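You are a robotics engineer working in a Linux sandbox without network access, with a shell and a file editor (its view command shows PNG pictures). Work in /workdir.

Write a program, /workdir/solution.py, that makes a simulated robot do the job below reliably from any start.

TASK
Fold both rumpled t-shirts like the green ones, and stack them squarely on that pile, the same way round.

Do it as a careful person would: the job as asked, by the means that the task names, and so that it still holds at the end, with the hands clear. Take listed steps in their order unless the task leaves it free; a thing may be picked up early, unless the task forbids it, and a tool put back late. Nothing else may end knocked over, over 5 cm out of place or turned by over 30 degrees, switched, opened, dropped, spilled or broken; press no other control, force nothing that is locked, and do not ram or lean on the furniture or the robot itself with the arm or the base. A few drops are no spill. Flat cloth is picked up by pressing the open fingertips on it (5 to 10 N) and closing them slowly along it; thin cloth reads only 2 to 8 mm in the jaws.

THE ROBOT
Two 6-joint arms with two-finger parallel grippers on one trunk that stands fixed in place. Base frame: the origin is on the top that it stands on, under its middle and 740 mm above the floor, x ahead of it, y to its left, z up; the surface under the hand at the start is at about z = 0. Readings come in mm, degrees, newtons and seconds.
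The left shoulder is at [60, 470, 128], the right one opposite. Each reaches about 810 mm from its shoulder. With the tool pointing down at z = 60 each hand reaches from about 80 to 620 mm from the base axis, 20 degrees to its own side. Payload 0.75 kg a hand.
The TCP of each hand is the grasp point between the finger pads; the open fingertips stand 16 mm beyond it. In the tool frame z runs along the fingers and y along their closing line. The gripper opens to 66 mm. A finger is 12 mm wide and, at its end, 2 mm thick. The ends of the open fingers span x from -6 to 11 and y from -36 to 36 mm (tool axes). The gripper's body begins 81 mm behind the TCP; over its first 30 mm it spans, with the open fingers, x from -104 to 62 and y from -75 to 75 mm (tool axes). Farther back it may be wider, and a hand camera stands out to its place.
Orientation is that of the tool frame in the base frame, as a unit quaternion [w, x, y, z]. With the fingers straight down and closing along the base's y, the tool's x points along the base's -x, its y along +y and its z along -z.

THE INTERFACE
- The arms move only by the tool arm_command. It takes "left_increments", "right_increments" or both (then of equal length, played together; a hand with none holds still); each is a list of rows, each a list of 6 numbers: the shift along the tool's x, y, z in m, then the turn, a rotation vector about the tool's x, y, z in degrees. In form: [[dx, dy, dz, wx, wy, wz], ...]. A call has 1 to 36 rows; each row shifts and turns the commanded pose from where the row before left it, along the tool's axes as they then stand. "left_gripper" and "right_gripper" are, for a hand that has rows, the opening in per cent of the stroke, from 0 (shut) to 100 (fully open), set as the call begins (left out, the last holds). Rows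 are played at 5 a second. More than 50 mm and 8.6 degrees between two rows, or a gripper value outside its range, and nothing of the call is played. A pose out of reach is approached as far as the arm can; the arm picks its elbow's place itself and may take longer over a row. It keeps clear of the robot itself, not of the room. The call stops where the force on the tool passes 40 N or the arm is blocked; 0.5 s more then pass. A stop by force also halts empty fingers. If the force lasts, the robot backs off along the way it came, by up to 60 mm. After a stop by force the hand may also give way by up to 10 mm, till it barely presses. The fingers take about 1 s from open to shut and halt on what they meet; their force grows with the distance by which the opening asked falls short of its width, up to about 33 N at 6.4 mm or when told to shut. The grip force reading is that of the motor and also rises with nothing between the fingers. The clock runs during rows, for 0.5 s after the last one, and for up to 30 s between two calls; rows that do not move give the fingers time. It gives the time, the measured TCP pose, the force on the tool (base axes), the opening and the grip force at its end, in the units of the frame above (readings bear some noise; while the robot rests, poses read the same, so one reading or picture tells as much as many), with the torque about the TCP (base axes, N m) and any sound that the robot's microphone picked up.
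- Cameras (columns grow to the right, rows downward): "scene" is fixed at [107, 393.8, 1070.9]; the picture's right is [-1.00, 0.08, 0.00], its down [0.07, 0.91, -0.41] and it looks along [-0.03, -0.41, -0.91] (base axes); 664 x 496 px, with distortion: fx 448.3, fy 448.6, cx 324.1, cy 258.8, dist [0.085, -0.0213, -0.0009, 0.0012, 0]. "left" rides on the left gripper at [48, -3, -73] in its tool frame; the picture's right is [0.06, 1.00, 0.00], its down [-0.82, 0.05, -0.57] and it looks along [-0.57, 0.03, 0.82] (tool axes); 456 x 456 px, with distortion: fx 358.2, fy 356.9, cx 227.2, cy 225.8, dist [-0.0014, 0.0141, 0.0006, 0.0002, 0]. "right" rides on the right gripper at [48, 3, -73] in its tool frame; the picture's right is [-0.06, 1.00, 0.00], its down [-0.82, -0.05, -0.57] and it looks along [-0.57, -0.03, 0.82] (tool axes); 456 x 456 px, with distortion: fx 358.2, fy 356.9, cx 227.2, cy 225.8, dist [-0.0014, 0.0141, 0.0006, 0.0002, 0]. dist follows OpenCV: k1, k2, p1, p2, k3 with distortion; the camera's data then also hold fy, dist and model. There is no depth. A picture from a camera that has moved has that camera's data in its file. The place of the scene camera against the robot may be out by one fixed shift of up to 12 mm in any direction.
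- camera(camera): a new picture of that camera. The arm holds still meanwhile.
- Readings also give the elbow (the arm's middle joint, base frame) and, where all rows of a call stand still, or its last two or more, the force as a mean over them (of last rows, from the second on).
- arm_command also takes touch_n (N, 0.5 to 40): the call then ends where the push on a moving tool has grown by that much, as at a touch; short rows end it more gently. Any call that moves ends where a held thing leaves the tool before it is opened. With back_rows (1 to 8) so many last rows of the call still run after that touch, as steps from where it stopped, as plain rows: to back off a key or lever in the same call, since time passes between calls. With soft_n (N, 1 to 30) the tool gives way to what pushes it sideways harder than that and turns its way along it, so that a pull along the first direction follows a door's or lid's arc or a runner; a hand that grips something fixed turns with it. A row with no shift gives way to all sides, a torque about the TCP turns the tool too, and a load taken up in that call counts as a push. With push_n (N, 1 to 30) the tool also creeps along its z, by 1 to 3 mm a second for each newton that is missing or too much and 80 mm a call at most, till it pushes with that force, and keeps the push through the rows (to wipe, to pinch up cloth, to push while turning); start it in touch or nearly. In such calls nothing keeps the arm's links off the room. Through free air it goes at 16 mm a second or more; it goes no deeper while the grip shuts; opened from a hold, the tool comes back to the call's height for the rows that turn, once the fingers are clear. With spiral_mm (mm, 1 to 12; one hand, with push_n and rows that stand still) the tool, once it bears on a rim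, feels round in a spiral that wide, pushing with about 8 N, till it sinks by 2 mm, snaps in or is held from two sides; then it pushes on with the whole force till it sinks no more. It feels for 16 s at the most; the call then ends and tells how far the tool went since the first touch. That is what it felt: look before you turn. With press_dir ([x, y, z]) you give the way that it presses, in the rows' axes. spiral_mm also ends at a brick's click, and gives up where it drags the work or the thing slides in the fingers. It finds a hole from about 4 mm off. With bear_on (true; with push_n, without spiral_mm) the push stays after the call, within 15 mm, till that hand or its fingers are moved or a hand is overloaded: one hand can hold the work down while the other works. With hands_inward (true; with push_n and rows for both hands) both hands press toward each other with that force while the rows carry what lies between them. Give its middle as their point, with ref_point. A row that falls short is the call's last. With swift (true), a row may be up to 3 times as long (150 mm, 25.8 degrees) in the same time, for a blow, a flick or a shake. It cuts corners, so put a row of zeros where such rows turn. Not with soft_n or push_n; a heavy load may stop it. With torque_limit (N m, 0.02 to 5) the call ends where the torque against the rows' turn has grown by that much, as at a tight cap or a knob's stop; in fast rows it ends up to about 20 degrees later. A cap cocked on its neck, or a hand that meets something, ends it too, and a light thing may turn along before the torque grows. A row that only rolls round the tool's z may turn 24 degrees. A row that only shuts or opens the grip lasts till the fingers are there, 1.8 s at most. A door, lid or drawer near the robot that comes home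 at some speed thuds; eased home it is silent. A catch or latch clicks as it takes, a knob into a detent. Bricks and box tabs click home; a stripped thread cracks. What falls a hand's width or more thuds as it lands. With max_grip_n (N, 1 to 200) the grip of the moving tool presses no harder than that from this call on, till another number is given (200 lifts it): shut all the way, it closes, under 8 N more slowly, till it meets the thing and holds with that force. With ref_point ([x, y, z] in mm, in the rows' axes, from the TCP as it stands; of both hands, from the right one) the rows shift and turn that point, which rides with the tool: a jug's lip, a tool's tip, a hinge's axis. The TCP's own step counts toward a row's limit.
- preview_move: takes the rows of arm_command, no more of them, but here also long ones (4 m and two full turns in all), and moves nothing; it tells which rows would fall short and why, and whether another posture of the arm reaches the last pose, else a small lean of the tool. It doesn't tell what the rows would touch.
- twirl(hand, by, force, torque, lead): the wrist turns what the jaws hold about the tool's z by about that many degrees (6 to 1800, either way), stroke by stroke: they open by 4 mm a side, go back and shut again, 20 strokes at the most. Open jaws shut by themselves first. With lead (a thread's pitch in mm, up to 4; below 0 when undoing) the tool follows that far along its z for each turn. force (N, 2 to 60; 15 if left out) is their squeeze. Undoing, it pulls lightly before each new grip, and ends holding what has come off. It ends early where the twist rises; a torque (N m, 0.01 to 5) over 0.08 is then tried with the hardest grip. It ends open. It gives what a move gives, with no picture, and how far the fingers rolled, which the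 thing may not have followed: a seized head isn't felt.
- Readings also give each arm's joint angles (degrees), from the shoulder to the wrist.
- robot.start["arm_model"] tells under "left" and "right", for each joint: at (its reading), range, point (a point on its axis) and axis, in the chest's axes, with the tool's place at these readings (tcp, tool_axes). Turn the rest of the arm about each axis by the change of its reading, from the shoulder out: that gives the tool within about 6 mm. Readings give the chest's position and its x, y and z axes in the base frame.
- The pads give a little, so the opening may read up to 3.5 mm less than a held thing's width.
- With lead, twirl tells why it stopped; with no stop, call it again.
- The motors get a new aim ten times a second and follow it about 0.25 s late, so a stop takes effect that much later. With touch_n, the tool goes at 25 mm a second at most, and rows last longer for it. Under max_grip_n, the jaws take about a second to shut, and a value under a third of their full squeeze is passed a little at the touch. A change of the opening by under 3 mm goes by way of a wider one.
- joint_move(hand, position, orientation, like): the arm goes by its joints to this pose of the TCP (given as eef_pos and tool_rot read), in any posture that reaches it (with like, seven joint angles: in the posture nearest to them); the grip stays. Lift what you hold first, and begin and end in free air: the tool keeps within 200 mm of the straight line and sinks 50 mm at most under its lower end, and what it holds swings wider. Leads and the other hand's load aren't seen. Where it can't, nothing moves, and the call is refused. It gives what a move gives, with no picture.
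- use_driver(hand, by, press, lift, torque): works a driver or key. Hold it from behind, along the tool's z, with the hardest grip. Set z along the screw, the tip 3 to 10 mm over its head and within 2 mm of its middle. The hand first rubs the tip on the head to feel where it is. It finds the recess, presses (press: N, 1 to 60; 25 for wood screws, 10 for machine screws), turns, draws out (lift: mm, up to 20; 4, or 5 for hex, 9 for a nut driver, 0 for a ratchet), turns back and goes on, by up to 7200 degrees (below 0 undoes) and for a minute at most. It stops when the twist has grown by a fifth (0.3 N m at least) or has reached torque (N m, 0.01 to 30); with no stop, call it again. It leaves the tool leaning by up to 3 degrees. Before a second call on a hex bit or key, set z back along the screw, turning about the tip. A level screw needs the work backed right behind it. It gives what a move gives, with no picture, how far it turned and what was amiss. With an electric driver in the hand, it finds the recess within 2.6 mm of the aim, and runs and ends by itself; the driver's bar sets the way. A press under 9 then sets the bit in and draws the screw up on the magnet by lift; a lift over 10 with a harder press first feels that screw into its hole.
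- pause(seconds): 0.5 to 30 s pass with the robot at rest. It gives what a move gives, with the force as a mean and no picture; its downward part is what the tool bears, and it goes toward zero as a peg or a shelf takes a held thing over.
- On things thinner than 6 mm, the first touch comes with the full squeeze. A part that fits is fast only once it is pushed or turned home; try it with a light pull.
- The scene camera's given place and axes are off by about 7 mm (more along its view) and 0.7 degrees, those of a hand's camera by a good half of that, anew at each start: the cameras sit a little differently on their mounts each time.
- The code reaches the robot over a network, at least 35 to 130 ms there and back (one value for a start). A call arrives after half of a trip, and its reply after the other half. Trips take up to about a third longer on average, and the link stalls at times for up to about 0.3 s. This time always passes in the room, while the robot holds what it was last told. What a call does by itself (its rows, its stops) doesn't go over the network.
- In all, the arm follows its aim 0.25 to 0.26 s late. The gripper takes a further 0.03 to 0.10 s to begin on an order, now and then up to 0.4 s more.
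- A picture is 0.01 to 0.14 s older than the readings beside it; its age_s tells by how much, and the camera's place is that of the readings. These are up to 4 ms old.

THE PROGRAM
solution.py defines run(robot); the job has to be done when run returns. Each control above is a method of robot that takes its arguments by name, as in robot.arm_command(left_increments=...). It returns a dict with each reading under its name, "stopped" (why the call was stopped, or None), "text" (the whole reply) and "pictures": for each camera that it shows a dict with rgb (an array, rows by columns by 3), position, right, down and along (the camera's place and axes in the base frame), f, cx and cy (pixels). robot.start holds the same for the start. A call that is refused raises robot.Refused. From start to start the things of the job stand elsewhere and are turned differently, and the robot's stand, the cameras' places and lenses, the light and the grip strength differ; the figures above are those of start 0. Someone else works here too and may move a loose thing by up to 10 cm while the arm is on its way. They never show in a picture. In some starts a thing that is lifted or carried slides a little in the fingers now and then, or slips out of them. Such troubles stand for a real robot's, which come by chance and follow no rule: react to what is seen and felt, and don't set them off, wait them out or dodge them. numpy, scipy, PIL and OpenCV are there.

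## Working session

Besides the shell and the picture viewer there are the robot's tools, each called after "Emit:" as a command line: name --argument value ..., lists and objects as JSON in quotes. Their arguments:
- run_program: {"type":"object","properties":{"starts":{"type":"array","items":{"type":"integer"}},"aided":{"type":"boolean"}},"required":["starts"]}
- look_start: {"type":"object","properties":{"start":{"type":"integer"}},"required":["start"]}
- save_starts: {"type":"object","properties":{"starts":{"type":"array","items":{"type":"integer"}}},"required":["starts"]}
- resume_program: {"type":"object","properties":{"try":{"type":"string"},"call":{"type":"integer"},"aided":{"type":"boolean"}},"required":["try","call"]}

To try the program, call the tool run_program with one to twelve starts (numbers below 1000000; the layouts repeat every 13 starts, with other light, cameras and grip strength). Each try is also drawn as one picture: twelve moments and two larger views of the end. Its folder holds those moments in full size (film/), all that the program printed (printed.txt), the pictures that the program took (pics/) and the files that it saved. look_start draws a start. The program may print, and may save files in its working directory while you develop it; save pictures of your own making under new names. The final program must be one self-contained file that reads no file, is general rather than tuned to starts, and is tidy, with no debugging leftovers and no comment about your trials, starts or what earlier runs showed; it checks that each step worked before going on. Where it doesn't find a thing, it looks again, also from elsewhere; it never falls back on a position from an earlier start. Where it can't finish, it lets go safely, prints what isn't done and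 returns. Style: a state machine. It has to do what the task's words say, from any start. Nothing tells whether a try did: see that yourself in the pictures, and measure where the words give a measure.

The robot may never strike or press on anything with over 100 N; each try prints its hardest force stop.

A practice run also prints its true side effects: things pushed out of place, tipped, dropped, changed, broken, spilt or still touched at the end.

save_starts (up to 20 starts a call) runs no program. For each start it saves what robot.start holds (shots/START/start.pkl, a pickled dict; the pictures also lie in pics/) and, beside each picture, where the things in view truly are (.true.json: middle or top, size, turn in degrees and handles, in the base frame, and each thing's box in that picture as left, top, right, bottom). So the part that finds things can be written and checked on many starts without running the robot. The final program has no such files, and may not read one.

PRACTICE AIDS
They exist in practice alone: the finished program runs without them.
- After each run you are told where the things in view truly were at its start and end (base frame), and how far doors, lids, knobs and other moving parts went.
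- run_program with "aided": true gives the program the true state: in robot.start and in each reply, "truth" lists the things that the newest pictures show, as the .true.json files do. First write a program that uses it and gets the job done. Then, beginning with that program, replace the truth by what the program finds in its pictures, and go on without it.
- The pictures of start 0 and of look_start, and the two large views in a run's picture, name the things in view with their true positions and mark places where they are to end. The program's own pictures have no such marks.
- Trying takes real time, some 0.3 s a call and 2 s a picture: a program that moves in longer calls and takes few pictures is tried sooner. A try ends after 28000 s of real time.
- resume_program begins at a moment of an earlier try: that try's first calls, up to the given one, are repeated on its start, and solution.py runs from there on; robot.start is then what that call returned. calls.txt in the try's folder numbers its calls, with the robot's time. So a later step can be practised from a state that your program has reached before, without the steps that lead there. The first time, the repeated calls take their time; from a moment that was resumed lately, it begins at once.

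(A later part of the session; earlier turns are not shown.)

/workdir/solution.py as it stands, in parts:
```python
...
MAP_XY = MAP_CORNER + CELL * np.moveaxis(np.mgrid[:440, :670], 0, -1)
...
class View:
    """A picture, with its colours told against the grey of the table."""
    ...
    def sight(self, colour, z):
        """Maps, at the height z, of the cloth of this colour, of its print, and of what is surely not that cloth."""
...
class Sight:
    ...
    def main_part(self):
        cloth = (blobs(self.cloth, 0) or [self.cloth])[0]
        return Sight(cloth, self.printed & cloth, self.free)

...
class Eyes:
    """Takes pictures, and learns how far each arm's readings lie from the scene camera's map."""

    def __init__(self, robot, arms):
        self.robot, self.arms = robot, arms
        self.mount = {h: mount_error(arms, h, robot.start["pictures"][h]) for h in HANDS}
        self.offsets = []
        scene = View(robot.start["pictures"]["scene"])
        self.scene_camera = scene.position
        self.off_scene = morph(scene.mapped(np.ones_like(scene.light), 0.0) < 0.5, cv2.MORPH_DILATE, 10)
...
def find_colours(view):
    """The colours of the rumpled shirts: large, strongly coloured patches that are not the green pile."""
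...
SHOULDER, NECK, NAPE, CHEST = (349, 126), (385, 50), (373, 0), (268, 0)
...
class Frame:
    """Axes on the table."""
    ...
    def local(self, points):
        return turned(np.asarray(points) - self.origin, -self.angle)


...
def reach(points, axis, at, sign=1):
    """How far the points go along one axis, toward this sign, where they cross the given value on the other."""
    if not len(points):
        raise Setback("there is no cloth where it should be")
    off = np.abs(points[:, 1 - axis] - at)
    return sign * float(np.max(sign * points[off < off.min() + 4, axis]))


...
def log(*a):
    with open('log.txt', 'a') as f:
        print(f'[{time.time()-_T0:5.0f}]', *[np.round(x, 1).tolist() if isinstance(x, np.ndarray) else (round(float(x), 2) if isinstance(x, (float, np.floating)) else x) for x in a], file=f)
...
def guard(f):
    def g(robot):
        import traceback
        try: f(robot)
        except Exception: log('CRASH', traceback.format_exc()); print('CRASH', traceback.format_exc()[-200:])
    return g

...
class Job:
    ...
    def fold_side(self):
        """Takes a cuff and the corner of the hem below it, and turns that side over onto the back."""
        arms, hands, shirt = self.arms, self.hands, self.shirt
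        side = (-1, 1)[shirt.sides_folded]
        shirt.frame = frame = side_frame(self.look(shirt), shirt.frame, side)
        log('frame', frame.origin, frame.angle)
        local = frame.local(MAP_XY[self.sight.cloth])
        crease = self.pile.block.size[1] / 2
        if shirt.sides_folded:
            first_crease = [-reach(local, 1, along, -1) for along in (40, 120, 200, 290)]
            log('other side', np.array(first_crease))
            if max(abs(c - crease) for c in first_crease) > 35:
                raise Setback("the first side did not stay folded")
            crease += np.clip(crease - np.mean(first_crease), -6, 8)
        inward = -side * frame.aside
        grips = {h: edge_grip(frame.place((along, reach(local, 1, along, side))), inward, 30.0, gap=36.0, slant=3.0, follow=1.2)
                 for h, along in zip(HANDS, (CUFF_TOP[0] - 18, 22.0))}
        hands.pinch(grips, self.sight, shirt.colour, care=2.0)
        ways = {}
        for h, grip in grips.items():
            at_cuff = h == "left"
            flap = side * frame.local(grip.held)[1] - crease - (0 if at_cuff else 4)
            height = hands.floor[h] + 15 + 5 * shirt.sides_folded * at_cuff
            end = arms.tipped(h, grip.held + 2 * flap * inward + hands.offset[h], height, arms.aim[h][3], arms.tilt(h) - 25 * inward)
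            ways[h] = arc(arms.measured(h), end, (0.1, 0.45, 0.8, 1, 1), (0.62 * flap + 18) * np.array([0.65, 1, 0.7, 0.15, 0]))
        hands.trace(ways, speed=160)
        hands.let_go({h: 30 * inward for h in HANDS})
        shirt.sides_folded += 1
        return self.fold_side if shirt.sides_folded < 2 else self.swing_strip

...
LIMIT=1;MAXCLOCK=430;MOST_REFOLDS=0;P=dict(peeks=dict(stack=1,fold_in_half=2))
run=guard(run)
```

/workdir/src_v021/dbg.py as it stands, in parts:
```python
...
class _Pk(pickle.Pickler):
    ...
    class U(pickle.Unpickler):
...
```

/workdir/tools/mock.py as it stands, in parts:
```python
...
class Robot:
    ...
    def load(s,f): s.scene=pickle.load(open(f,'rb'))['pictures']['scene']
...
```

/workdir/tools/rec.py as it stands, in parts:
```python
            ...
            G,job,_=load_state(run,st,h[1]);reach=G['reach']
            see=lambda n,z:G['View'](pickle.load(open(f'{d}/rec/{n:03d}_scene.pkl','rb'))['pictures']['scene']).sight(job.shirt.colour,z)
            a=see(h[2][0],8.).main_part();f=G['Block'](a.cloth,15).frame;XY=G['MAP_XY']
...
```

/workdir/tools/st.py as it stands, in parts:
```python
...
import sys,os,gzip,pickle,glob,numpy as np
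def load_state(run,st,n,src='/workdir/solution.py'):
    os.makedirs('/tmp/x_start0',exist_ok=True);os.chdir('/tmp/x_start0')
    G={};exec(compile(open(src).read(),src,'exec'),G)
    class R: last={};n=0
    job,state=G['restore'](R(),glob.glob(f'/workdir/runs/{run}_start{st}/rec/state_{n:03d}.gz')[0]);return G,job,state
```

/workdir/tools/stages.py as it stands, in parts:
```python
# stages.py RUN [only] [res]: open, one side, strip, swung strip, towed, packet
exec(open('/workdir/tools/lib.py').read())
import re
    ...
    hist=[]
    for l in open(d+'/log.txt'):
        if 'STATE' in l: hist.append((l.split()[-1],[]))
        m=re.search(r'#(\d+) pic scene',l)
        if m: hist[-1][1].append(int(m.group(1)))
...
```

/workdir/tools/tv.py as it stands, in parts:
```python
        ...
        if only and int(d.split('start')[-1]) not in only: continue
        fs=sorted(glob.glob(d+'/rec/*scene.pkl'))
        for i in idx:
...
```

View /workdir/pics/m2.png

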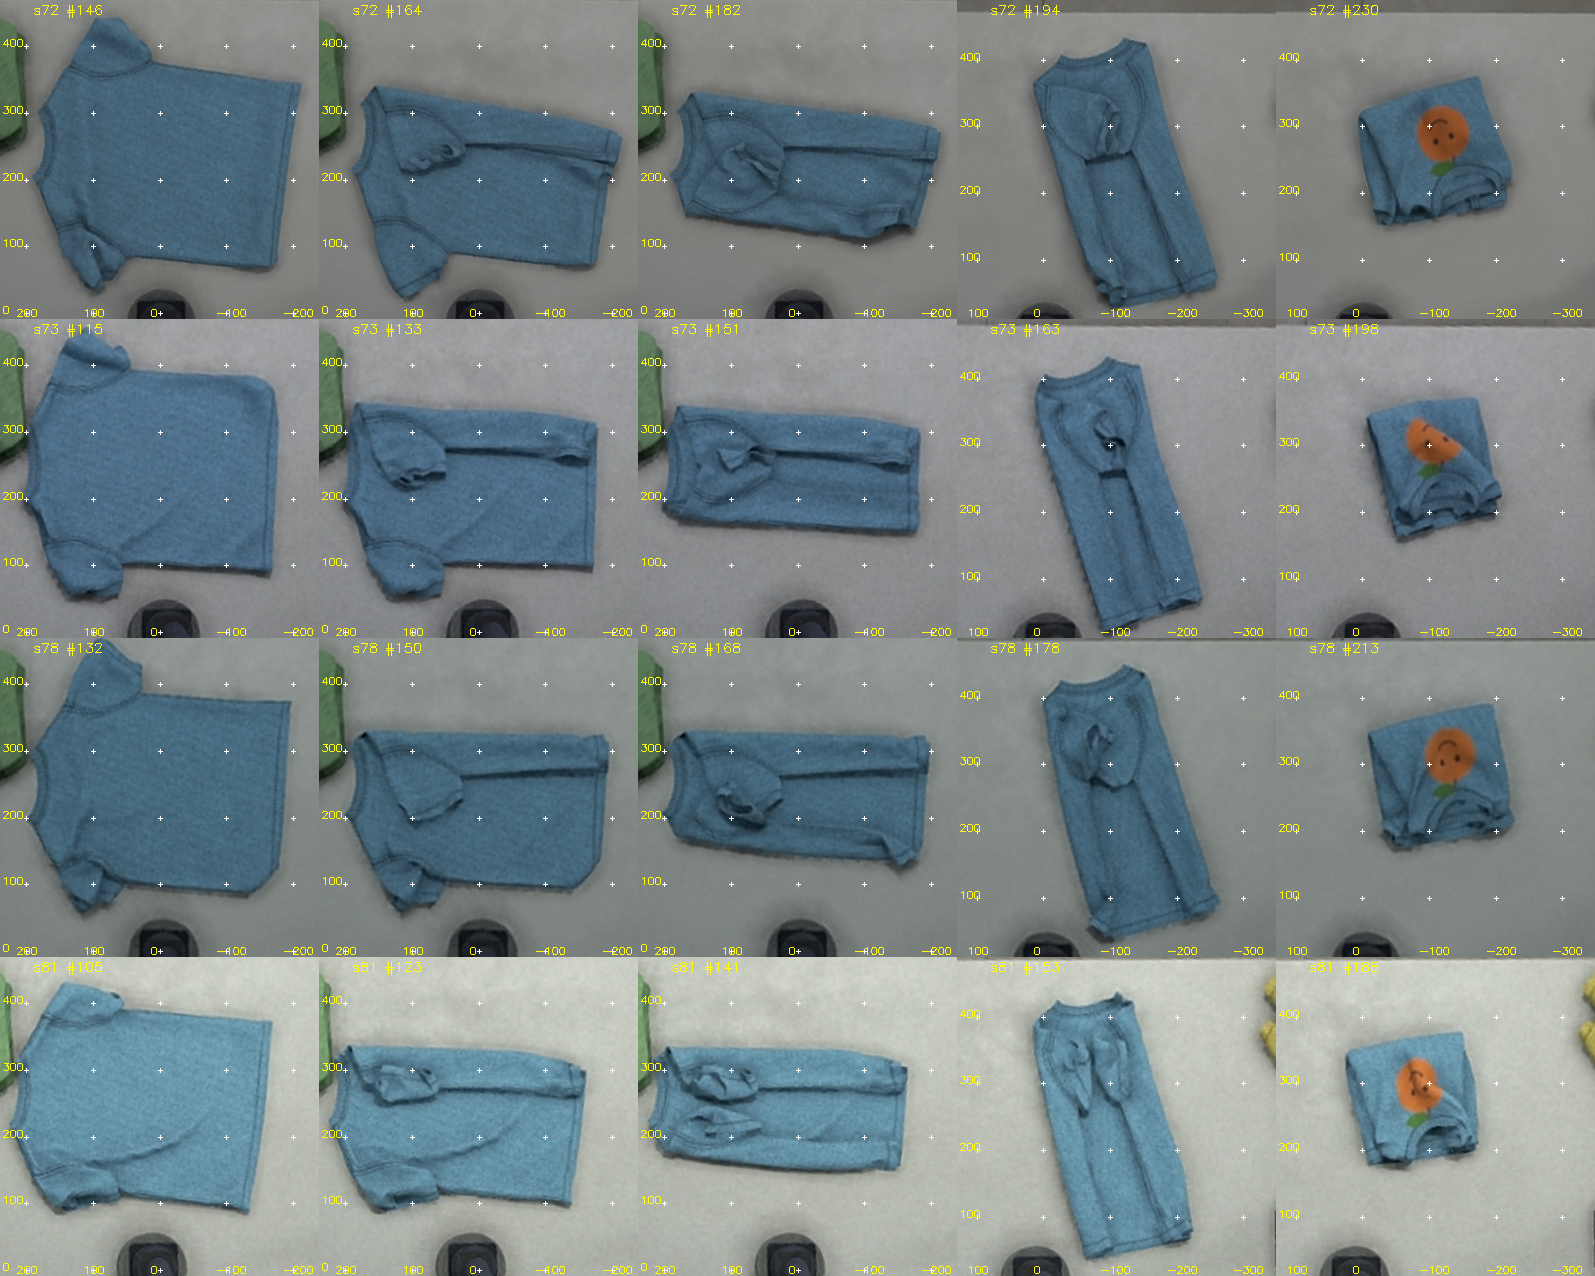

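View /workdir/pics/m1.png

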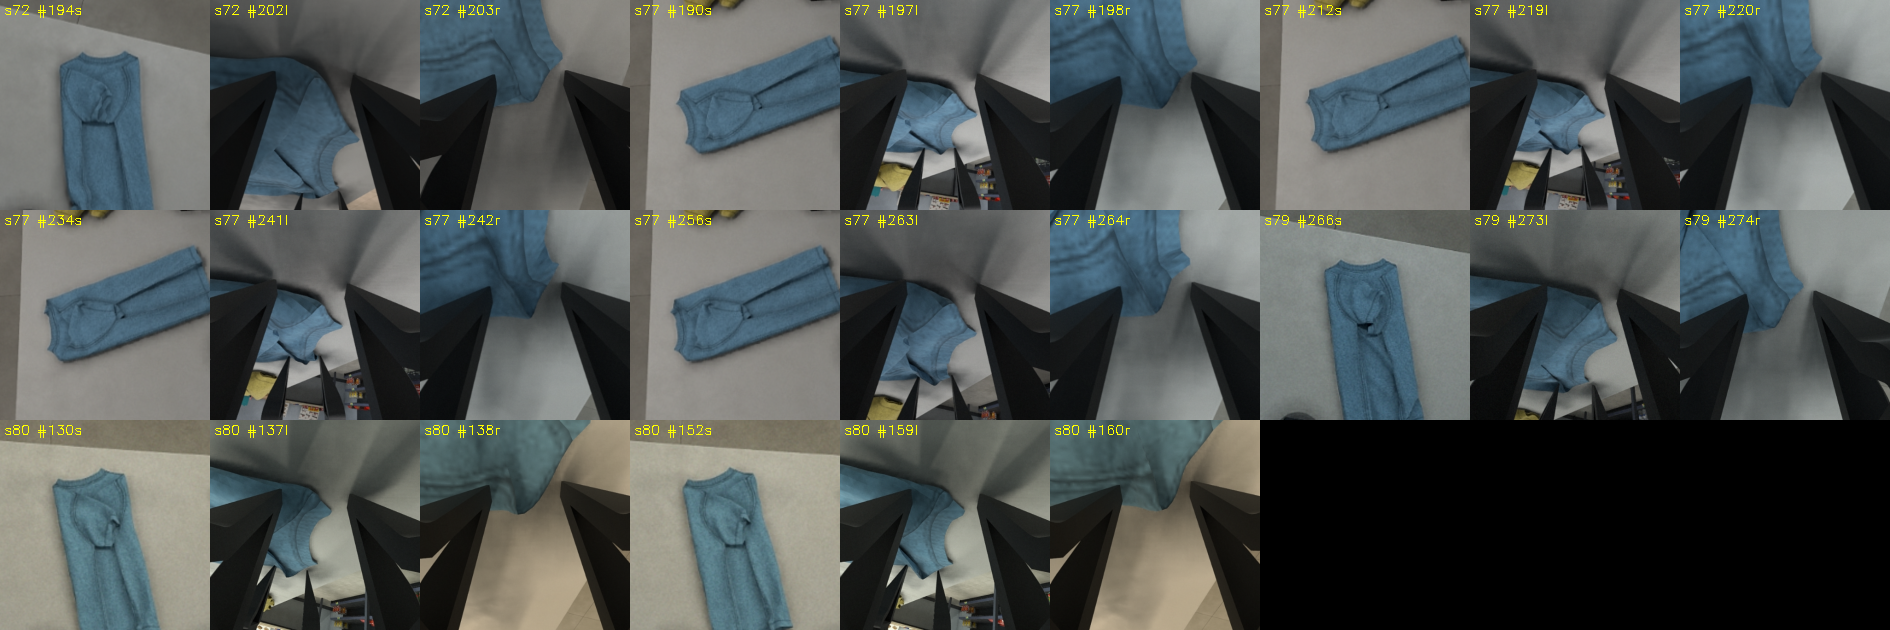

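```bash
cd /workdir; cat > tools/sym.py <<'EOF'
import sys;sys.path.insert(0,'/workdir/tools')
import os,glob,re,pickle,numpy as np
os.makedirs('/tmp/x_start0',exist_ok=True);os.chdir('/tmp/x_start0')
exec(open('/workdir/solution.py').read().replace('run=guard(run)',''))
def neck_off(local):
    v=np.arange(-72,73,4.);t=np.array([reach(local,0,a) for a in v])
    def res(d):
        r=t-np.interp(np.abs(v-d),(0,30,NECK[1],SHOULDER[1]),(NAPE[0],NAPE[0]+2,NECK[0],SHOULDER[0]))
        return np.abs(r-np.polyval(np.polyfit(v,r,1),v)).mean()
    d=min(np.arange(-30,31.),key=res);return d,res(d)
rows=[]
for rn in sys.argv[1:]:
  for d in sorted(glob.glob(f'/workdir/runs/{rn}_*')):
    cols=find_colours(View(pickle.load(open(sorted(glob.glob(d+'/rec/*scene.pkl'))[0],'rb'))['pictures']['scene']));cols.sort(key=lambda c:c[0]);k=-1
    fr=[];cur=None
    for l in open(d+'/log.txt'):
        m=re.search(r'#(\d+) pic scene',l)
        if m: n=int(m[1])
        if 'STATE' in l: cur=l.split()[-1]
        if 'STATE next_shirt' in l: k+=1
        m=re.search(r'\] (frame|strip|packet) (\[.*?\]) (\S+)',l)
        if not m: continue
        F=Frame(eval(m[2]),float(m[3]));s=View(pickle.load(open(f'{d}/rec/{n:03d}_scene.pkl','rb'))['pictures']['scene']).sight(cols[k],{'frame':4,'strip':8,'packet':12}[m[1]]).main_part();loc=F.local(MAP_XY[s.cloth])
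        if m[1]=='frame': fr.append(neck_off(loc))
        elif m[1]=='strip':
            if cur=='swing_strip': so=neck_off(loc);ed=[[reach(loc,1,u,sg) for u in (-165,-80,0,130)] for sg in (1,-1)]
        else:
            ed=np.array(ed);row=[fr[-2][0],fr[-1][0],so[0],ed[0,3]-so[0],so[0]-ed[1,3],*(ed[0]-ed[1]),F.local(MAP_XY[s.printed]).mean(0)[1],np.ptp(loc[:,1])];rows.append(row)
            print(d[-2:],n,np.round(row).astype(int),np.round([fr[-2][1],fr[-1][1],so[1]],1))
print('d1 d2 strip near far | widths hem..shoulder | print, width');print(np.median(rows,0).round(1));print(np.std(rows,0).round(1));print(np.corrcoef(np.array(rows).T)[[2,-2]].round(2))
EOF
python3 tools/sym.py 020 021
```

```text
60 173 [-25 -26 -23 100  57 159 167 166 157  -1 172] [3.3 3.9 3.9]
60 482 [ 14 -12  -5  92  83 155 163 167 175   0 185] [2.2 1.7 1.9]
61 212 [  7  -5  -3  88  82 167 173 174 170  -6 175] [1.7 1.8 1.8]
61 393 [  7 -19  -9 101  81 156 168 177 182  -1 179] [2.  1.4 1.8]
61 602 [  2  -2 -15 104  71 170 175 184 175   2 187] [2.4 2.9 1.8]
62 250 [-12   2  -1  82  77 164 167 167 159  11 179] [2.  2.  2.1]
62 555 [ -1 -17 -11  94  74 176 177 170 168   5 184] [1.6 1.6 2. ]
63 188 [ -7  30 -20 100  68 186 186 184 168  12 195] [ 1.4 15.6  2.1]
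63 422 [ 13 -22 -11 101  80 138 161 170 180  10 187] [1.  1.2 1.3]
63 662 [  8 -13  -4  91  84 149 174 175 175   7 185] [1.  1.5 1.7]
64 352 [  5  -3  -1  80  80 169 166 164 161  11 178] [1.8 1.3 1.7]
64 493 [  9 -25   0  87  88 144 167 176 175  10 182] [2.  1.1 1.3]
64 674 [  8  -4 -17  93  70 186 184 178 163  21 199] [1.7 1.5 1.6]
65 181 [ 12 -24  -5 103  93 146 174 180 196  26 246] [2.9 1.2 1.8]
65 324 [  0 -14 -19 118  75 153 179 181 193   5 201] [2.4 1.9 2.1]
65 521 [ 12   0  -8  94  79 170 175 175 174   9 186] [1.3 1.5 1.5]
65 724 [  8  14   8  73  90 162 176 174 162   6 177] [1.4 1.6 2.4]
66 172 [  0 -12 -11  91  69 156 160 162 160  13 171] [1.4 1.5 1.9]
66 424 [  0  -7 -14  98  69 171 172 170 167  14 178] [1.5 1.3 1.2]
67 281 [ 17 -13   0  86  92 152 164 164 178   0 176] [1.7 1.3 1.8]
67 478 [-12 -21  -4  91  79 154 158 166 170   3 175] [1.5 1.1 1.7]
68 174 [ 11 -13  -3  95  87 138 164 170 182  -2 180] [1.6 1.7 2.1]
68 375 [ -5  -8  -9  90  72 173 170 170 162   3 175] [1.5 2.2 2.5]
68 517 [  4 -21   0  89  86 138 158 169 176   2 177] [1.7 1.1 1.7]
69 206 [  4 -21  -1  92  88 153 173 171 179   4 182] [1.5 1.3 1.5]
69 399 [ -1 -16   1  85  85 162 164 168 170   1 182] [1.4 1.9 1.4]
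70 334 [  4  -7  -3  84  86 173 179 176 170   9 190] [2.3 2.  2.3]
71 197 [ 13 -11  -7  97  84 157 179 179 181   5 182] [1.4 1.5 1.5]
71 426 [ -3  -6  -6  93  81 167 176 178 174  -4 180] [2.1 1.9 2.4]
72 230 [  4 -14 -12 102  78 153 186 183 181  23 214] [1.1 1.1 1.2]
73 198 [ -4  -3  12  73  97 158 170 167 170   0 172] [2.5 2.3 1.9]
75 235 [  8  -7   5  78  89 165 169 164 166   4 179] [1.8 1.3 1.6]
76 195 [ -8 -26 -15 105  73 160 172 180 178   6 186] [2.4 0.8 1.8]
77 291 [ 14 -13  -9  92  73 173 168 166 166  16 182] [1.3 1.2 1.4]
78 213 [  8   0  -9  89  77 189 184 181 166  20 196] [1.6 1.3 1.4]
80 187 [  4  -8  15  68 100 167 168 171 168  -5 178] [1.3 1.6 1. ]
81 188 [ -4  28 -21 100  63 164 180 178 163   9 187] [2.4 5.7 1.6]
82 214 [ -2 -12   0  86  87 165 175 173 173   6 183] [1.8 1.9 1.6]
83 230 [ -3  -5   3  74  84 156 160 158 158  10 169] [2.  1.4 1.3]
d1 d2 strip near far | widths hem..shoulder | print, width
[  4.  -12.   -5.   91.6  81.1 162.  172.1 171.1 170.1   5.8 181.6]
[ 8.5 12.3  8.5 10.1  9.  12.2  7.6  6.5  8.8  7.4 13.4]
[[ 0.27 -0.09  1.   -0.85  0.89 -0.24 -0.39 -0.45 -0.06 -0.32 -0.29]
 [ 0.17  0.11 -0.32  0.23 -0.24  0.21  0.39  0.27  0.01  1.    0.65]]
```

```bash
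cd /workdir; cat > tools/crease.py <<'EOF'
exec(open('/workdir/tools/sym.py').read().split('rows=[]')[0])
rows=[];U=(25,110,200,320)
for rn in sys.argv[1:]:
  for d in sorted(glob.glob(f'/workdir/runs/{rn}_*')):
    cols=find_colours(View(pickle.load(open(sorted(glob.glob(d+'/rec/*scene.pkl'))[0],'rb'))['pictures']['scene']));cols.sort(key=lambda c:c[0]);k=-1
    fr=[];cur=None
    for l in open(d+'/log.txt'):
        m=re.search(r'#(\d+) pic scene',l)
        if m: n=int(m[1])
        if 'STATE' in l: cur=l.split()[-1]
        if 'STATE next_shirt' in l: k+=1
        m=re.search(r'\] pile \[.*?\] \S+ \[\S+ (\S+)\]',l)
        if m: c=float(m[1])/2-(rn=='020')
        if 'other side' in l: c2=c+np.clip(c-np.mean(eval(l.split('side')[1])),-6,8)
        m=re.search(r'\] (frame|strip) (\[.*?\]) (\S+)',l)
        if not m: continue
        F=Frame(eval(m[2]),float(m[3]));s=View(pickle.load(open(f'{d}/rec/{n:03d}_scene.pkl','rb'))['pictures']['scene']).sight(cols[k],4).main_part();pts=MAP_XY[s.cloth]
        if m[1]=='frame': fr.append((F,pts))
        elif cur=='swing_strip':
            (F1,p1),(F2,p2)=fr[-2:]
            R=lambda F,p,sg,U=U:np.array([sg*reach(F.local(p),1,u,sg) for u in U])
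            row=[R(F1,p1,-1,U[:3]),R(F1,p1,1,U[:3]),R(F1,p2,1,U[:3])-R(F1,p1,1,U[:3]),R(F1,p2,-1)-c,R(F2,p2,1,U[:3]),[c2-c],R(F2,pts,1)-c2,R(F2,pts,-1)-R(F2,p2,-1),[F2.angle-F1.angle]]
            rows.append(row);print(d[-2:],n,*[np.round(r).astype(int) for r in row])
print('far seam | near seam | near moved | crease1 err | seam2 | comp | crease2 err | crease1 moved | dangle')
for f in (np.median,np.std): print(*[f([r[i] for r in rows],0).round(1) for i in range(9)])
EOF
python3 tools/crease.py 020 021
```

```text
60 137 [144 145 143] [145 145 144] [-6 -2 -2] [ 0  1 -1 -6] [142 145 144] [3] [-4 -1  0 -6] [-3 -4 -4 -2] [0]
60 398 [145 144 145] [135 140 147] [-6 -4 -2] [ 3  2 -3 -2] [144 146 144] [3] [ 2  5  3 -4] [-4 -2 -2  0] [5]
61 176 [143 144 144] [139 142 148] [-4 -4 -4] [ 0  7  3 -7] [144 144 144] [3] [11  8  6 -2] [-12  -8  -8  -6] [4]
61 357 [146 145 145] [135 143 145] [-8 -8 -5] [-2  5  7  7] [144 145 144] [2] [8 7 4 6] [-2 -2 -4 -6] [4]
61 566 [143 146 143] [131 134 138] [-7 -4 -2] [11  8  5 -7] [144 145 145] [7] [6 8 9 5] [-2 -2  0  0] [4]
62 182 [144 145 145] [133 131 133] [-2 -3 -2] [1 3 3 1] [147 142 145] [8] [ 4  1 -2 -9] [-4  0 -2  0] [1]
62 519 [145 143 146] [132 140 142] [-2 -2 -1] [ 1  0 -3 -3] [142 146 143] [5] [ 12   9   1 -11] [ 0 -4 -2 -2] [3]
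63 152 [145 144 145] [147 136 131] [-10  -6  -4] [8 7 4 0] [143 144 147] [8] [ 3 15 20 16] [ 2  0  2 -2] [-4]
63 386 [141 146 143] [131 139 162] [-12  -7  12] [ 9  4 -2 -9] [143 144 141] [4] [-5  2 -1 -4] [ 0  0  0 -2] [10]
63 613 [142 144 142] [136 142 149] [-4 -2 -4] [-8  7  2 -1] [143 144 144] [1] [-8  0  0 -7] [6 2 4 0] [4]
64 315 [145 145 144] [135 136 140] [-6 -6 -2] [ 6  4 -1 -4] [146 144 144] [8] [13  7  5 -6] [-6 -2 -2 -2] [4]
64 457 [147 144 144] [130 139 140] [-8 -4 -2] [-3  4  3  5] [146 145 142] [2] [10 15  8 -9] [-4 -4 -2  0] [7]
64 637 [145 146 145] [132 142 142] [-5 -4 -1] [14  2 -4 -8] [138 147 142] [4] [19 20 14 -5] [-6 -2  0  0] [3]
65 145 [141 146 141] [128 132 153] [-10  -2   0] [6 9 6 5] [161 146 142] [2] [ 7 15  9  1] [0 0 0 2] [11]
65 288 [141 145 146] [132 138 137] [-7 -6 -4] [ 3 15 13  7] [146 146 140] [-1] [ 9 11 11 17] [ 0 -2  0  0] [4]
65 486 [144 145 144] [137 139 138] [-4 -4 -2] [6 8 5 1] [144 144 146] [6] [3 7 5 4] [-2 -2  0  0] [1]
65 688 [142 144 145] [131 137 137] [-4 -4 -4] [ 5  8  5 -3] [140 145 144] [6] [ 5 11  6  4] [-4 -6 -8 -8] [1]
66 135 [144 145 144] [142 145 151] [-14  -8 -10] [ 6  3 -4 -8] [145 146 144] [7] [ -5  -6  -8 -11] [-6 -4  0  0] [4]
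66 387 [143 144 144] [140 140 144] [-10  -6  -4] [ 4  3 -1 -6] [145 145 146] [8] [ 4  3  0 -4] [2 0 0 0] [3]
67 245 [141 145 143] [134 140 148] [-6 -4 -2] [-4 -2 -2  3] [147 144 146] [4] [-8 -3 -3 -8] [10  2 -4 -4] [5]
67 442 [146 145 145] [132 141 144] [-4 -4 -4] [3 5 8 2] [142 145 143] [0] [ 3  1  0 -3] [-10  -8  -6   0] [4]
67 724 [143 143 145] [137 142 146] [-6 -4 -6] [-17  -2   0   7] [144 145 143] [7] [ 8 10  7  3] [ 4 -2 -2 -2] [3]
68 138 [146 145 144] [132 142 142] [-2  0  1] [7 5 2 4] [140 147 141] [-2] [-27  -6   0   4] [ 6  6  2 -2] [4]
68 340 [143 144 145] [134 139 140] [-4 -2 -2] [10  5  4 -4] [142 146 143] [4] [ 3  0 -2 -6] [ 6 -2  0 -2] [2]
68 481 [143 146 145] [128 138 144] [-6 -4 -3] [-1  2  5  3] [142 144 144] [3] [ 0  0 -2 -4] [-6 -2 -4 -6] [5]
68 708 [145 144 146] [132 135 135] [-5 -3 -2] [ 9 13 11  4] [142 145 146] [4] [ 6 10 11  2] [-2  0  0 -2] [0]
69 171 [146 145 145] [132 141 146] [-4 -4 -4] [-2 10 10  9] [143 145 143] [-5] [12 10  2 -1] [-6 -6 -2 -4] [5]
69 363 [145 145 144] [141 145 149] [-7 -6 -6] [7 8 6 3] [145 146 145] [-3] [ 8  3  0 -2] [-8 -6 -6 -2] [3]
70 297 [139 145 143] [132 135 139] [-6 -4  0] [16  8  5  6] [147 145 144] [3] [11 17 10 -4] [-2  0  0  0] [4]
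70 542 [142 145 143] [134 136 137] [-14  -4  10] [  7   0 -14 -20] [144 146 144] [8] [ 2  9  5 -8] [ 0 -2  0  0] [7]
70 742 [142 146 143] [137 142 146] [-8 -4 12] [5 4 1 0] [139 146 146] [2] [  4   1  -5 -10] [-4  0  0  0] [4]
71 161 [136 145 143] [131 136 144] [-8 -4 20] [12 11  1 -6] [152 145 145] [3] [10 15 13  3] [-8 -6 -4 -6] [8]
71 390 [143 145 144] [134 140 143] [-7 -6 -5] [ 6 10  8  1] [144 145 144] [2] [8 8 8 4] [ 1 -2 -2 -4] [3]
72 182 [146 145 145] [137 143 147] [-3 -3 -4] [-8 -2 -2  2] [142 145 144] [6] [-11  15  11   9] [  4   0  -4 -10] [2]
73 151 [143 145 145] [145 143 144] [-8 -2  0] [-5  5  1  3] [146 145 143] [2] [ 6  4  1 -4] [-6 -6 -6 -4] [2]
75 188 [147 145 145] [133 140 146] [ 0 -1 -3] [3 3 1 0] [143 144 145] [2] [ 6  4 -3 -7] [-2 -4 -4 -6] [3]
76 148 [144 145 145] [133 140 144] [-10  -8  -6] [6 4 8 4] [142 145 143] [2] [ 2  7  5 -3] [ 2  0 -2 -4] [5]
77 179 [146 146 144] [138 143 149] [-2 -2 -4] [11  0 -3 -8] [144 144 143] [2] [12  6  1 -2] [-10  -4  -2  -2] [4]
78 168 [146 144 144] [133 142 139] [-4 -8 -2] [ 8  4  0 -5] [138 144 144] [7] [15  9  7 -6] [-2  0  0  0] [2]
79 254 [142 145 145] [141 138 142] [-10  -6  -4] [-5  3  6  5] [147 144 145] [6] [  5   2  -5 -11] [2 0 2 0] [3]
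80 120 [143 146 142] [151 151 151] [-6 -4 -4] [-2  2  6  9] [143 145 143] [-5] [ 9  5  0 -7] [-4 -4 -8 -8] [1]
81 141 [146 144 143] [138 137 139] [-10  -8  -4] [-4  5  1 -9] [145 145 155] [8] [ 0 11 10  4] [ 3  2  0 -2] [1]
82 167 [147 146 144] [137 142 145] [-6 -4 -4] [ 8 11  8  5] [143 146 145] [-3] [ 8 11  6  2] [-6 -8 -8 -8] [3]
83 184 [145 144 144] [134 141 140] [-12 -12  -4] [ 3  2 -4 -2] [143 144 145] [8] [  3   2  -3 -11] [-6 -2 -2 -2] [4]
far seam | near seam | near moved | crease1 err | seam2 | comp | crease2 err | crease1 moved | dangle
[144.1 144.9 144.3] [134.2 140.2 143.7] [-6.  -4.  -2.5] [4.6 4.5 2.6 0.5] [143.7 145.2 144. ] [3.1] [ 5.1  7.1  3.6 -4. ] [-2. -2. -2. -2.] [3.5]
[2.2 0.8 1.1] [5.  3.7 5.6] [3.2 2.2 5.3] [6.5 3.9 4.9 6. ] [3.6 0.9 2.2] [3.5] [7.8 6.  5.8 6.6] [4.7 2.9 2.8 2.8] [2.5]
```

```bash
cd /workdir; ls; wc -l src/*; cat src/a_head.py src/b_arms.py
```

```text
pics
runs
shots
solution.py
src
src_v008
src_v012
src_v014
src_v016
src_v019
src_v020
src_v021
start0
tools
    55 src/a_head.py
   278 src/b_arms.py
   268 src/c_vision.py
   250 src/d_shape.py
    65 src/dbg.py
    27 src/e1.py
    19 src/e2.py
    18 src/e3.py
    68 src/e4.py
   245 src/e_hands.py
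   618 src/f_job.py
    66 src/lib0.py
    16 src/r13.py
    20 src/x1.py
  2013 total
import itertools
import re

import cv2
import numpy as np
from scipy import ndimage, optimize
from scipy.spatial.transform import Rotation

HANDS = ("left", "right")
OTHER = {"left": "right", "right": "left"}
SIDE = {"left": 1.0, "right": -1.0}


class Setback(Exception):
    """A step did not work, so the shirt has to be looked at anew."""


class Missed(Setback):
    """The cloth was not caught and lies much as it did, so the step may be tried again."""


class Blocked(Setback):
    """A move did not get to its end."""


def unit(v):
    v = np.asarray(v, float)
    return v / max(np.linalg.norm(v), 1e-9)


def norm(v):
    return float(np.linalg.norm(v))


def heading(v):
    return float(np.degrees(np.arctan2(v[1], v[0])))


def towards(degrees):
    return np.array([np.cos(np.radians(degrees)), np.sin(np.radians(degrees))])


def wrap(degrees, period=360.0):
    return (degrees + period / 2) % period - period / 2


def across(v):
    """The vector turned a quarter turn to the left."""
    return np.array([-v[1], v[0]], float)


def turned(points, degrees):
    c, s = towards(degrees)
    return np.asarray(points, float) @ np.array([[c, s], [-s, c]])


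# ---------------------------------------------------------------- the arms
# A pose is [x, y, z, yaw, lean, sway] in mm and degrees, and x, y, z is the
# point between the fingertips. Upright, the fingers point down, the hand camera
# looks toward the heading yaw, and the jaws close across that heading. Lean
# tips the fingers away from the arm's shoulder, sway tips them to its left.

UPPER_ARM, FOREARM, HAND_LENGTH, FULL_REACH = 306.0, 300.0, 216.0, 800.0
FINGERTIPS = np.array([2.0, 0.0, 16.0])
STROKE, MARGIN = 66.0, 16.0
HAND_BALLS = np.array([[0, 0, -15, 22], [0, 0, -55, 35], [0, 55, -112, 26], [0, -55, -112, 26], [-82, 0, -115, 28],
                       [-45, 0, -115, 35], [45, 0, -100, 30], [0, 0, -125, 50], [0, 0, -175, 45]], float)


def pose(xy, z, yaw, lean=0.0, sway=0.0):
    return np.array([xy[0], xy[1], z, yaw, lean, sway], float)


def tipping(lean, sway, bearing):
    x, y = turned([lean, sway], bearing)
    return Rotation.from_rotvec([y, -x, 0.0], degrees=True).as_matrix()


class Arms:
    """Keeps the commanded poses and turns way points into rows."""

    def __init__(self, robot):
        self.robot = robot
        self.reading = robot.start
        chest = np.array(robot.start["chest position"])
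        self.shoulder = {h: chest + robot.start["arm_model"][h]["point"][1] for h in HANDS}
        self.aim = {h: self.measured(h) for h in HANDS}
        self.sent = dict(self.aim)
        self.jaws = {h: STROKE for h in HANDS}
        self.obstacle = None

    def axes(self, hand):
        w, x, y, z = self.reading[hand + "_tool_rot"]
        return Rotation.from_quat([x, y, z, w]).as_matrix()

    def tips(self, hand):
        return self.reading[hand + "_eef_pos"] + self.axes(hand) @ FINGERTIPS

    def opening(self, hand):
        return self.reading[hand + "_opening"]

    def push(self, hand):
        return self.reading[hand + "_contact_force"][2]

    def bearing(self, hand, xy):
        return heading(np.asarray(xy[:2]) - self.shoulder[hand][:2])

    def radius(self, hand, xy):
        return norm(np.asarray(xy[:2]) - self.shoulder[hand][:2])

    def tool_axes(self, hand, p):
        spin = Rotation.from_euler("z", p[3], degrees=True).as_matrix()
        return tipping(p[4], p[5], self.bearing(hand, p)) @ spin @ np.diag([-1.0, 1.0, -1.0])

    def measured(self, hand):
        tips, axes = self.tips(hand), self.axes(hand)
        bearing = self.bearing(hand, tips)
        lean, sway = turned(unit(axes[:2, 2]), -bearing) * np.degrees(np.arccos(np.clip(-axes[2, 2], -1, 1)))
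        yaw = heading(-(tipping(lean, sway, bearing).T @ axes)[:, 0])
        by_joints = bearing + SIDE[hand] * self.reading[hand + "_joint angles"][6]
        return pose(tips, tips[2], by_joints + wrap(yaw - by_joints), lean, sway)

    def lag(self, hand):
        """How far the soft joints have left the hand short of its commanded pose."""
        most = np.array([22.0, 22.0, 42.0, 5.0, 5.0, 5.0])
        return np.clip(self.sent[hand] - self.measured(hand), -most, most)

    def resync(self, hand):
        """Stops and presses shift the robot's commanded pose; at rest in free air it lies just above the reading."""
        self.sent[hand] = self.measured(hand) + [0, 0, 5, 0, 0, 0]

    def links(self, hand, p, leans):
        """For the pose with each of these leans: the fingers' direction, and the wrist and elbow from the shoulder."""
        tilt = np.radians(turned(np.c_[leans, np.full(len(leans), p[5])], self.bearing(hand, p)))
        angle = np.linalg.norm(tilt, axis=1)
        fingers = np.c_[tilt * np.sinc(angle / np.pi)[:, None], -np.cos(angle)]
        wrist = p[:3] - HAND_LENGTH * fingers - self.shoulder[hand]
        span = np.linalg.norm(wrist, axis=1)
        radius = np.linalg.norm(wrist[:, :2], axis=1)
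        bend = np.arccos(np.clip((UPPER_ARM ** 2 + span ** 2 - FOREARM ** 2) / (2 * UPPER_ARM * span), -1, 1))
        pitch = np.arctan2(radius, wrist[:, 2]) - bend
        return fingers, wrist, UPPER_ARM * np.c_[wrist[:, :2] * (np.sin(pitch) / radius)[:, None], np.cos(pitch)]

    def strain(self, hand, p, leans):
        """How far (mm or degrees) the pose, with each of these leans, is beyond what the arm does with ease."""
        fingers, wrist, elbow = self.links(hand, p, leans)
        out = wrist[:, :2] / np.linalg.norm(wrist[:, :2], axis=1)[:, None]
        wrist_bend = np.degrees(np.arccos(np.clip(((wrist - elbow) * fingers).sum(1) / FOREARM, -1, 1)))
        # The back of the upper arm stays over the table, since walls may stand beyond it.
        behind = np.maximum(25 - 0.96 * (elbow[:, :2] * out).sum(1) + 0.19 * elbow[:, 2], 0)
        beside = behind * np.abs(out[:, 1]) + 55 * np.abs(out[:, 0])
        ahead = wrist[:, :2] @ towards(self.bearing(hand, p))
        span = np.linalg.norm(wrist, axis=1)
        # A straight wrist cannot steer the hand, so the fingers always point lower than the forearm.
        droop = np.degrees(np.arcsin(np.clip((wrist - elbow)[:, 2] / FOREARM, -1, 1)) - np.arcsin(fingers[:, 2]))
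        return np.max([span - 580, 150 - ahead, wrist_bend - 118, 5 * (13 - droop), behind - 200, beside - 105, 0 * span], axis=0)

    def forearm_roll(self, hand, p):
        fingers, wrist, elbow = (v[0] for v in self.links(hand, p, [p[4]]))
        left = np.r_[across(unit(wrist[:2])), 0.0]
        return abs(heading([fingers @ np.cross(left, unit(wrist - elbow)), fingers @ left]))

    def balls(self, hand, p):
        """The arm in this pose as a row of balls: x, y, z and radius."""
        _, wrist, elbow = (v[0] for v in self.links(hand, p, [p[4]]))
        arm = self.shoulder[hand] + np.vstack([np.linspace(wrist, elbow, 7), np.linspace(elbow, np.zeros(3), 7)])
        return np.vstack([np.c_[p[:3] + HAND_BALLS[:, :3] @ self.tool_axes(hand, p).T, HAND_BALLS[:, 3]],
                          np.c_[arm, np.full(len(arm), 42.0)]])

    def clearance(self, poses):
        """The least gap between the arms in these poses, and between them and the trunk."""
        balls = [self.balls(hand, p) for hand, p in poses.items()]
        gaps = [np.min(np.linalg.norm(b[:, :2], axis=1) - b[:, 3] - np.where(b[:, 2] < 50, 52, 22)) for b in balls]
        if len(balls) == 2:
            a, b = balls
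            gaps.append(np.min(np.linalg.norm(a[:, None, :3] - b[:, :3], axis=2) - a[:, None, 3] - b[:, 3]) - 12)
        return min(gaps)

    def crowding(self, hand, p):
        """How deep the hand in this pose would be in the obstacle."""
        balls = self.balls(hand, p)
        return max(0.0, np.max(balls[:, 3] - self.obstacle.distance(balls[:, :3]))) if self.obstacle else 0.0

    def nearest_hand(self, xy):
        return min(HANDS, key=lambda h: self.radius(h, xy))

    def tipped(self, hand, xy, z, yaw, tilt):
        """The pose in which the fingers are tipped toward the direction of tilt, by as many degrees as it is long."""
        return pose(xy, z, yaw, *turned(tilt, -self.bearing(hand, xy)))

    def tilt(self, hand):
        return turned(self.aim[hand][4:], self.bearing(hand, self.aim[hand]))

    def postures(self, hand, xy, level, closing, care, slant, twists=(-100, 100)):
        """Poses at this place, best first, each with what speaks against it.

        The jaws should close along the heading closing; care tells how much that matters.
        The line from one fingertip to the other rises toward that heading by slant degrees.
        """
        bearing = self.bearing(hand, xy)
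        found = []
        for twist in [0.0, *(wrap(closing + 90 - bearing) + np.arange(-360, 361, 15))]:
            awry = wrap(bearing + twist + 90 - closing, 180.0)
            for pitch in range(-40, 61, 10) if twists[0] <= twist <= twists[1] else ():
                tilt = pitch * towards(bearing + twist) + slant * towards(closing + awry)
                p = self.tipped(hand, xy, level + 22.0, bearing + twist, tilt)
                if self.strain(hand, p, [p[4]])[0] == 0 and (abs(p[5]) < 1 or self.forearm_roll(hand, p) < 50):
                    crowding = self.crowding(hand, p - [0, 0, 15, 0, 0, 0])
                    found.append((care * awry ** 2 + pitch ** 2 + 0.05 * twist ** 2 + 8 * crowding ** 2, p))
        return sorted((f for f in found if self.clearance({hand: f[1]}) > MARGIN), key=lambda f: f[0])

    def best_postures(self, options):
        """Of each hand's postures, those that go best together, with their cost; None if none do."""
        for choice in sorted(itertools.product(*options.values()), key=lambda c: sum(f[0] for f in c))[:3000]:
            poses = {hand: f[1] for hand, f in zip(options, choice)}
            raised = {hand: p + [0, 0, 100, 0, 0, 0] for hand, p in poses.items()}
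            if self.clearance({**self.sent, **poses}) > MARGIN and self.clearance({**self.sent, **raised}) > 0:
                return poses, sum(f[0] for f in choice)
        return None, np.inf

    def within_reach(self, hand, p):
        """The pose, with its lean changed as little as it takes for the arm to get there."""
        out = p[:3] - self.shoulder[hand]
        p = p - np.r_[unit(out[:2]) * max(0.0, norm(out) - FULL_REACH), 0, 0, 0, 0]
        leans = p[4] + np.arange(-120.0, 120.5, 0.5)
        leans = leans[(leans > -50) & (leans < 115)]
        best = np.argmin(self.strain(hand, p, leans) * 100 + np.abs(leans - p[4]))
        return np.r_[p[:4], leans[best], p[5]]

    def can_follow(self, ways):
        """Whether the hands can go through these way points without meeting anything or twisting too far."""
        for points in zip(*(np.concatenate([np.linspace(a, b, 5) for a, b in zip(w, w[1:])]) for w in ways.values())):
            poses = {h: self.within_reach(h, p) for h, p in zip(ways, points)}
            if self.clearance(poses) < -8 or any(abs(p[3] - self.bearing(h, p)) > 160 for h, p in poses.items()):
                return False
        return True

    def between(self, hand, a, b, share, swing):
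        p = a + (b - a) * share
        if swing:
            radius = self.radius(hand, a) * (1 - share) + self.radius(hand, b) * share
            bearing = self.bearing(hand, a) * (1 - share) + self.bearing(hand, b) * share
            p[:2] = self.shoulder[hand][:2] + radius * towards(bearing)
        return self.within_reach(hand, p)

    def plan(self, ways, speed, swing):
        """Poses, one a row, that take the hands through their way points in step."""
        rows = {h: [] for h in ways}
        start = dict(self.aim)
        shares = np.linspace(0, 1, 13)
        for ends in zip(*ways.values()):
            ends = dict(zip(ways, ends))
            cost = np.full(len(shares) - 1, 1e-6)
            for h in ways:
                steps = np.diff([self.between(h, start[h], ends[h], s, swing) for s in shares], axis=0)
                cost = np.max([cost, np.linalg.norm(steps[:, :3], axis=1) / (speed / 5),
                               np.linalg.norm(steps[:, 3:], axis=1) / max(7.5, speed / 32)], axis=0)
            total = np.r_[0, np.cumsum(cost)]
            count = max(1, int(np.ceil(total[-1] - 0.02)))
            for share in np.interp(np.linspace(0, total[-1], count + 1)[1:], total, shares):
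                for h in ways:
                    rows[h].append(self.between(h, start[h], ends[h], share, swing))
            start.update(ends)
        return rows

    def clearance_on(self, ways, swing=False):
        rows = self.plan(ways, 200.0, swing)
        return min(self.clearance({**self.sent, **dict(zip(rows, poses))}) for poses in zip(*rows.values()))

    def increments(self, rows, most_shift, most_turn):
        """Rows for arm_command; a step that is too long for one row is split."""
        out = {h: [] for h in rows}
        last = dict(self.sent)
        for poses in zip(*rows.values()):
            steps = {}
            for h, p in zip(rows, poses):
                old, new = self.tool_axes(h, last[h]), self.tool_axes(h, p)
                steps[h] = (old, p[:3] - last[h][:3] - (new - old) @ FINGERTIPS,
                            Rotation.from_matrix(old.T @ new).as_rotvec(degrees=True))
                last[h] = p
            parts = 1 + int(max(max(norm(s) / most_shift, norm(t) / most_turn) for _, s, t in steps.values()))
            for h, (axes, shift, turn) in steps.items():
                for _ in range(parts):
                    out[h].append(np.r_[axes.T @ shift / 1000 / parts, turn / parts].tolist())
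                    axes = axes @ Rotation.from_rotvec(turn / parts, degrees=True).as_matrix()
        return out

    def move(self, ways, speed=230.0, swing=False, jaws=None, wait=0, **options):
        """Takes each hand through its way point or list of them; jaws gives openings in mm.

        Tells whether a touch that was asked for ended the move, and raises Blocked if anything else did.
        """
        ways = {h: np.atleast_2d(w).astype(float) for h, w in ways.items()}
        poses = self.plan(ways, speed, swing)
        scale = 3 if options.get("swift") else 1
        rows = self.increments(poses, 49.8 * scale, 8.55 * scale)
        before = dict(self.sent)
        for h in ways:
            rows[h] += [[0.0] * 6] * wait
            self.aim[h], self.sent[h] = ways[h][-1], poses[h][-1]
            if jaws and h in jaws:
                self.jaws[h] = jaws[h]
                options[h + "_gripper"] = float(np.clip(100 * jaws[h] / STROKE, 0, 100))
        for first in range(0, len(next(iter(rows.values()))), 36):
            part = {h + "_increments": r[first:first + 36] for h, r in rows.items()}
            self.reading = self.robot.arm_command(**part, **options)
            why = self.reading["stopped"]
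            if why and "as was asked" in why:
                for h in ways:
                    self.aim[h] = self.sent[h] = self.nearest_on_way(h, [before[h]] + poses[h])
                return True
            shortfalls = re.findall(r"(\w+) hand out of reach.*?short by ([\d.]+) mm and ([\d.]+) deg", self.reading["text"])
            if why or any(max(float(mm), float(degrees)) > 20 for _, mm, degrees in shortfalls):
                for h in ways:
                    self.aim[h] = self.sent[h] = self.measured(h)
                raise Blocked(why or "a pose was out of reach")
            for hand, _, _ in shortfalls:
                self.resync(hand)
        return False

    def nearest_on_way(self, hand, way):
        dense = np.concatenate([np.linspace(a, b, 30) for a, b in zip(way, way[1:])])
        return dense[np.argmin(np.linalg.norm(dense[:, :3] - self.tips(hand), axis=1))]

    def stay(self, hands, **options):
        return self.move({h: self.aim[h] for h in hands}, **options)

    def shifted(self, hand, xy=(0.0, 0.0), z=0.0, tilt=(0.0, 0.0)):
        return self.aim[hand] + np.r_[xy[:2], z, 0.0, turned(tilt, -self.bearing(hand, self.aim[hand]))]

    def at_height(self, hand, z):
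        return self.shifted(hand, z=z - self.aim[hand][2])
```

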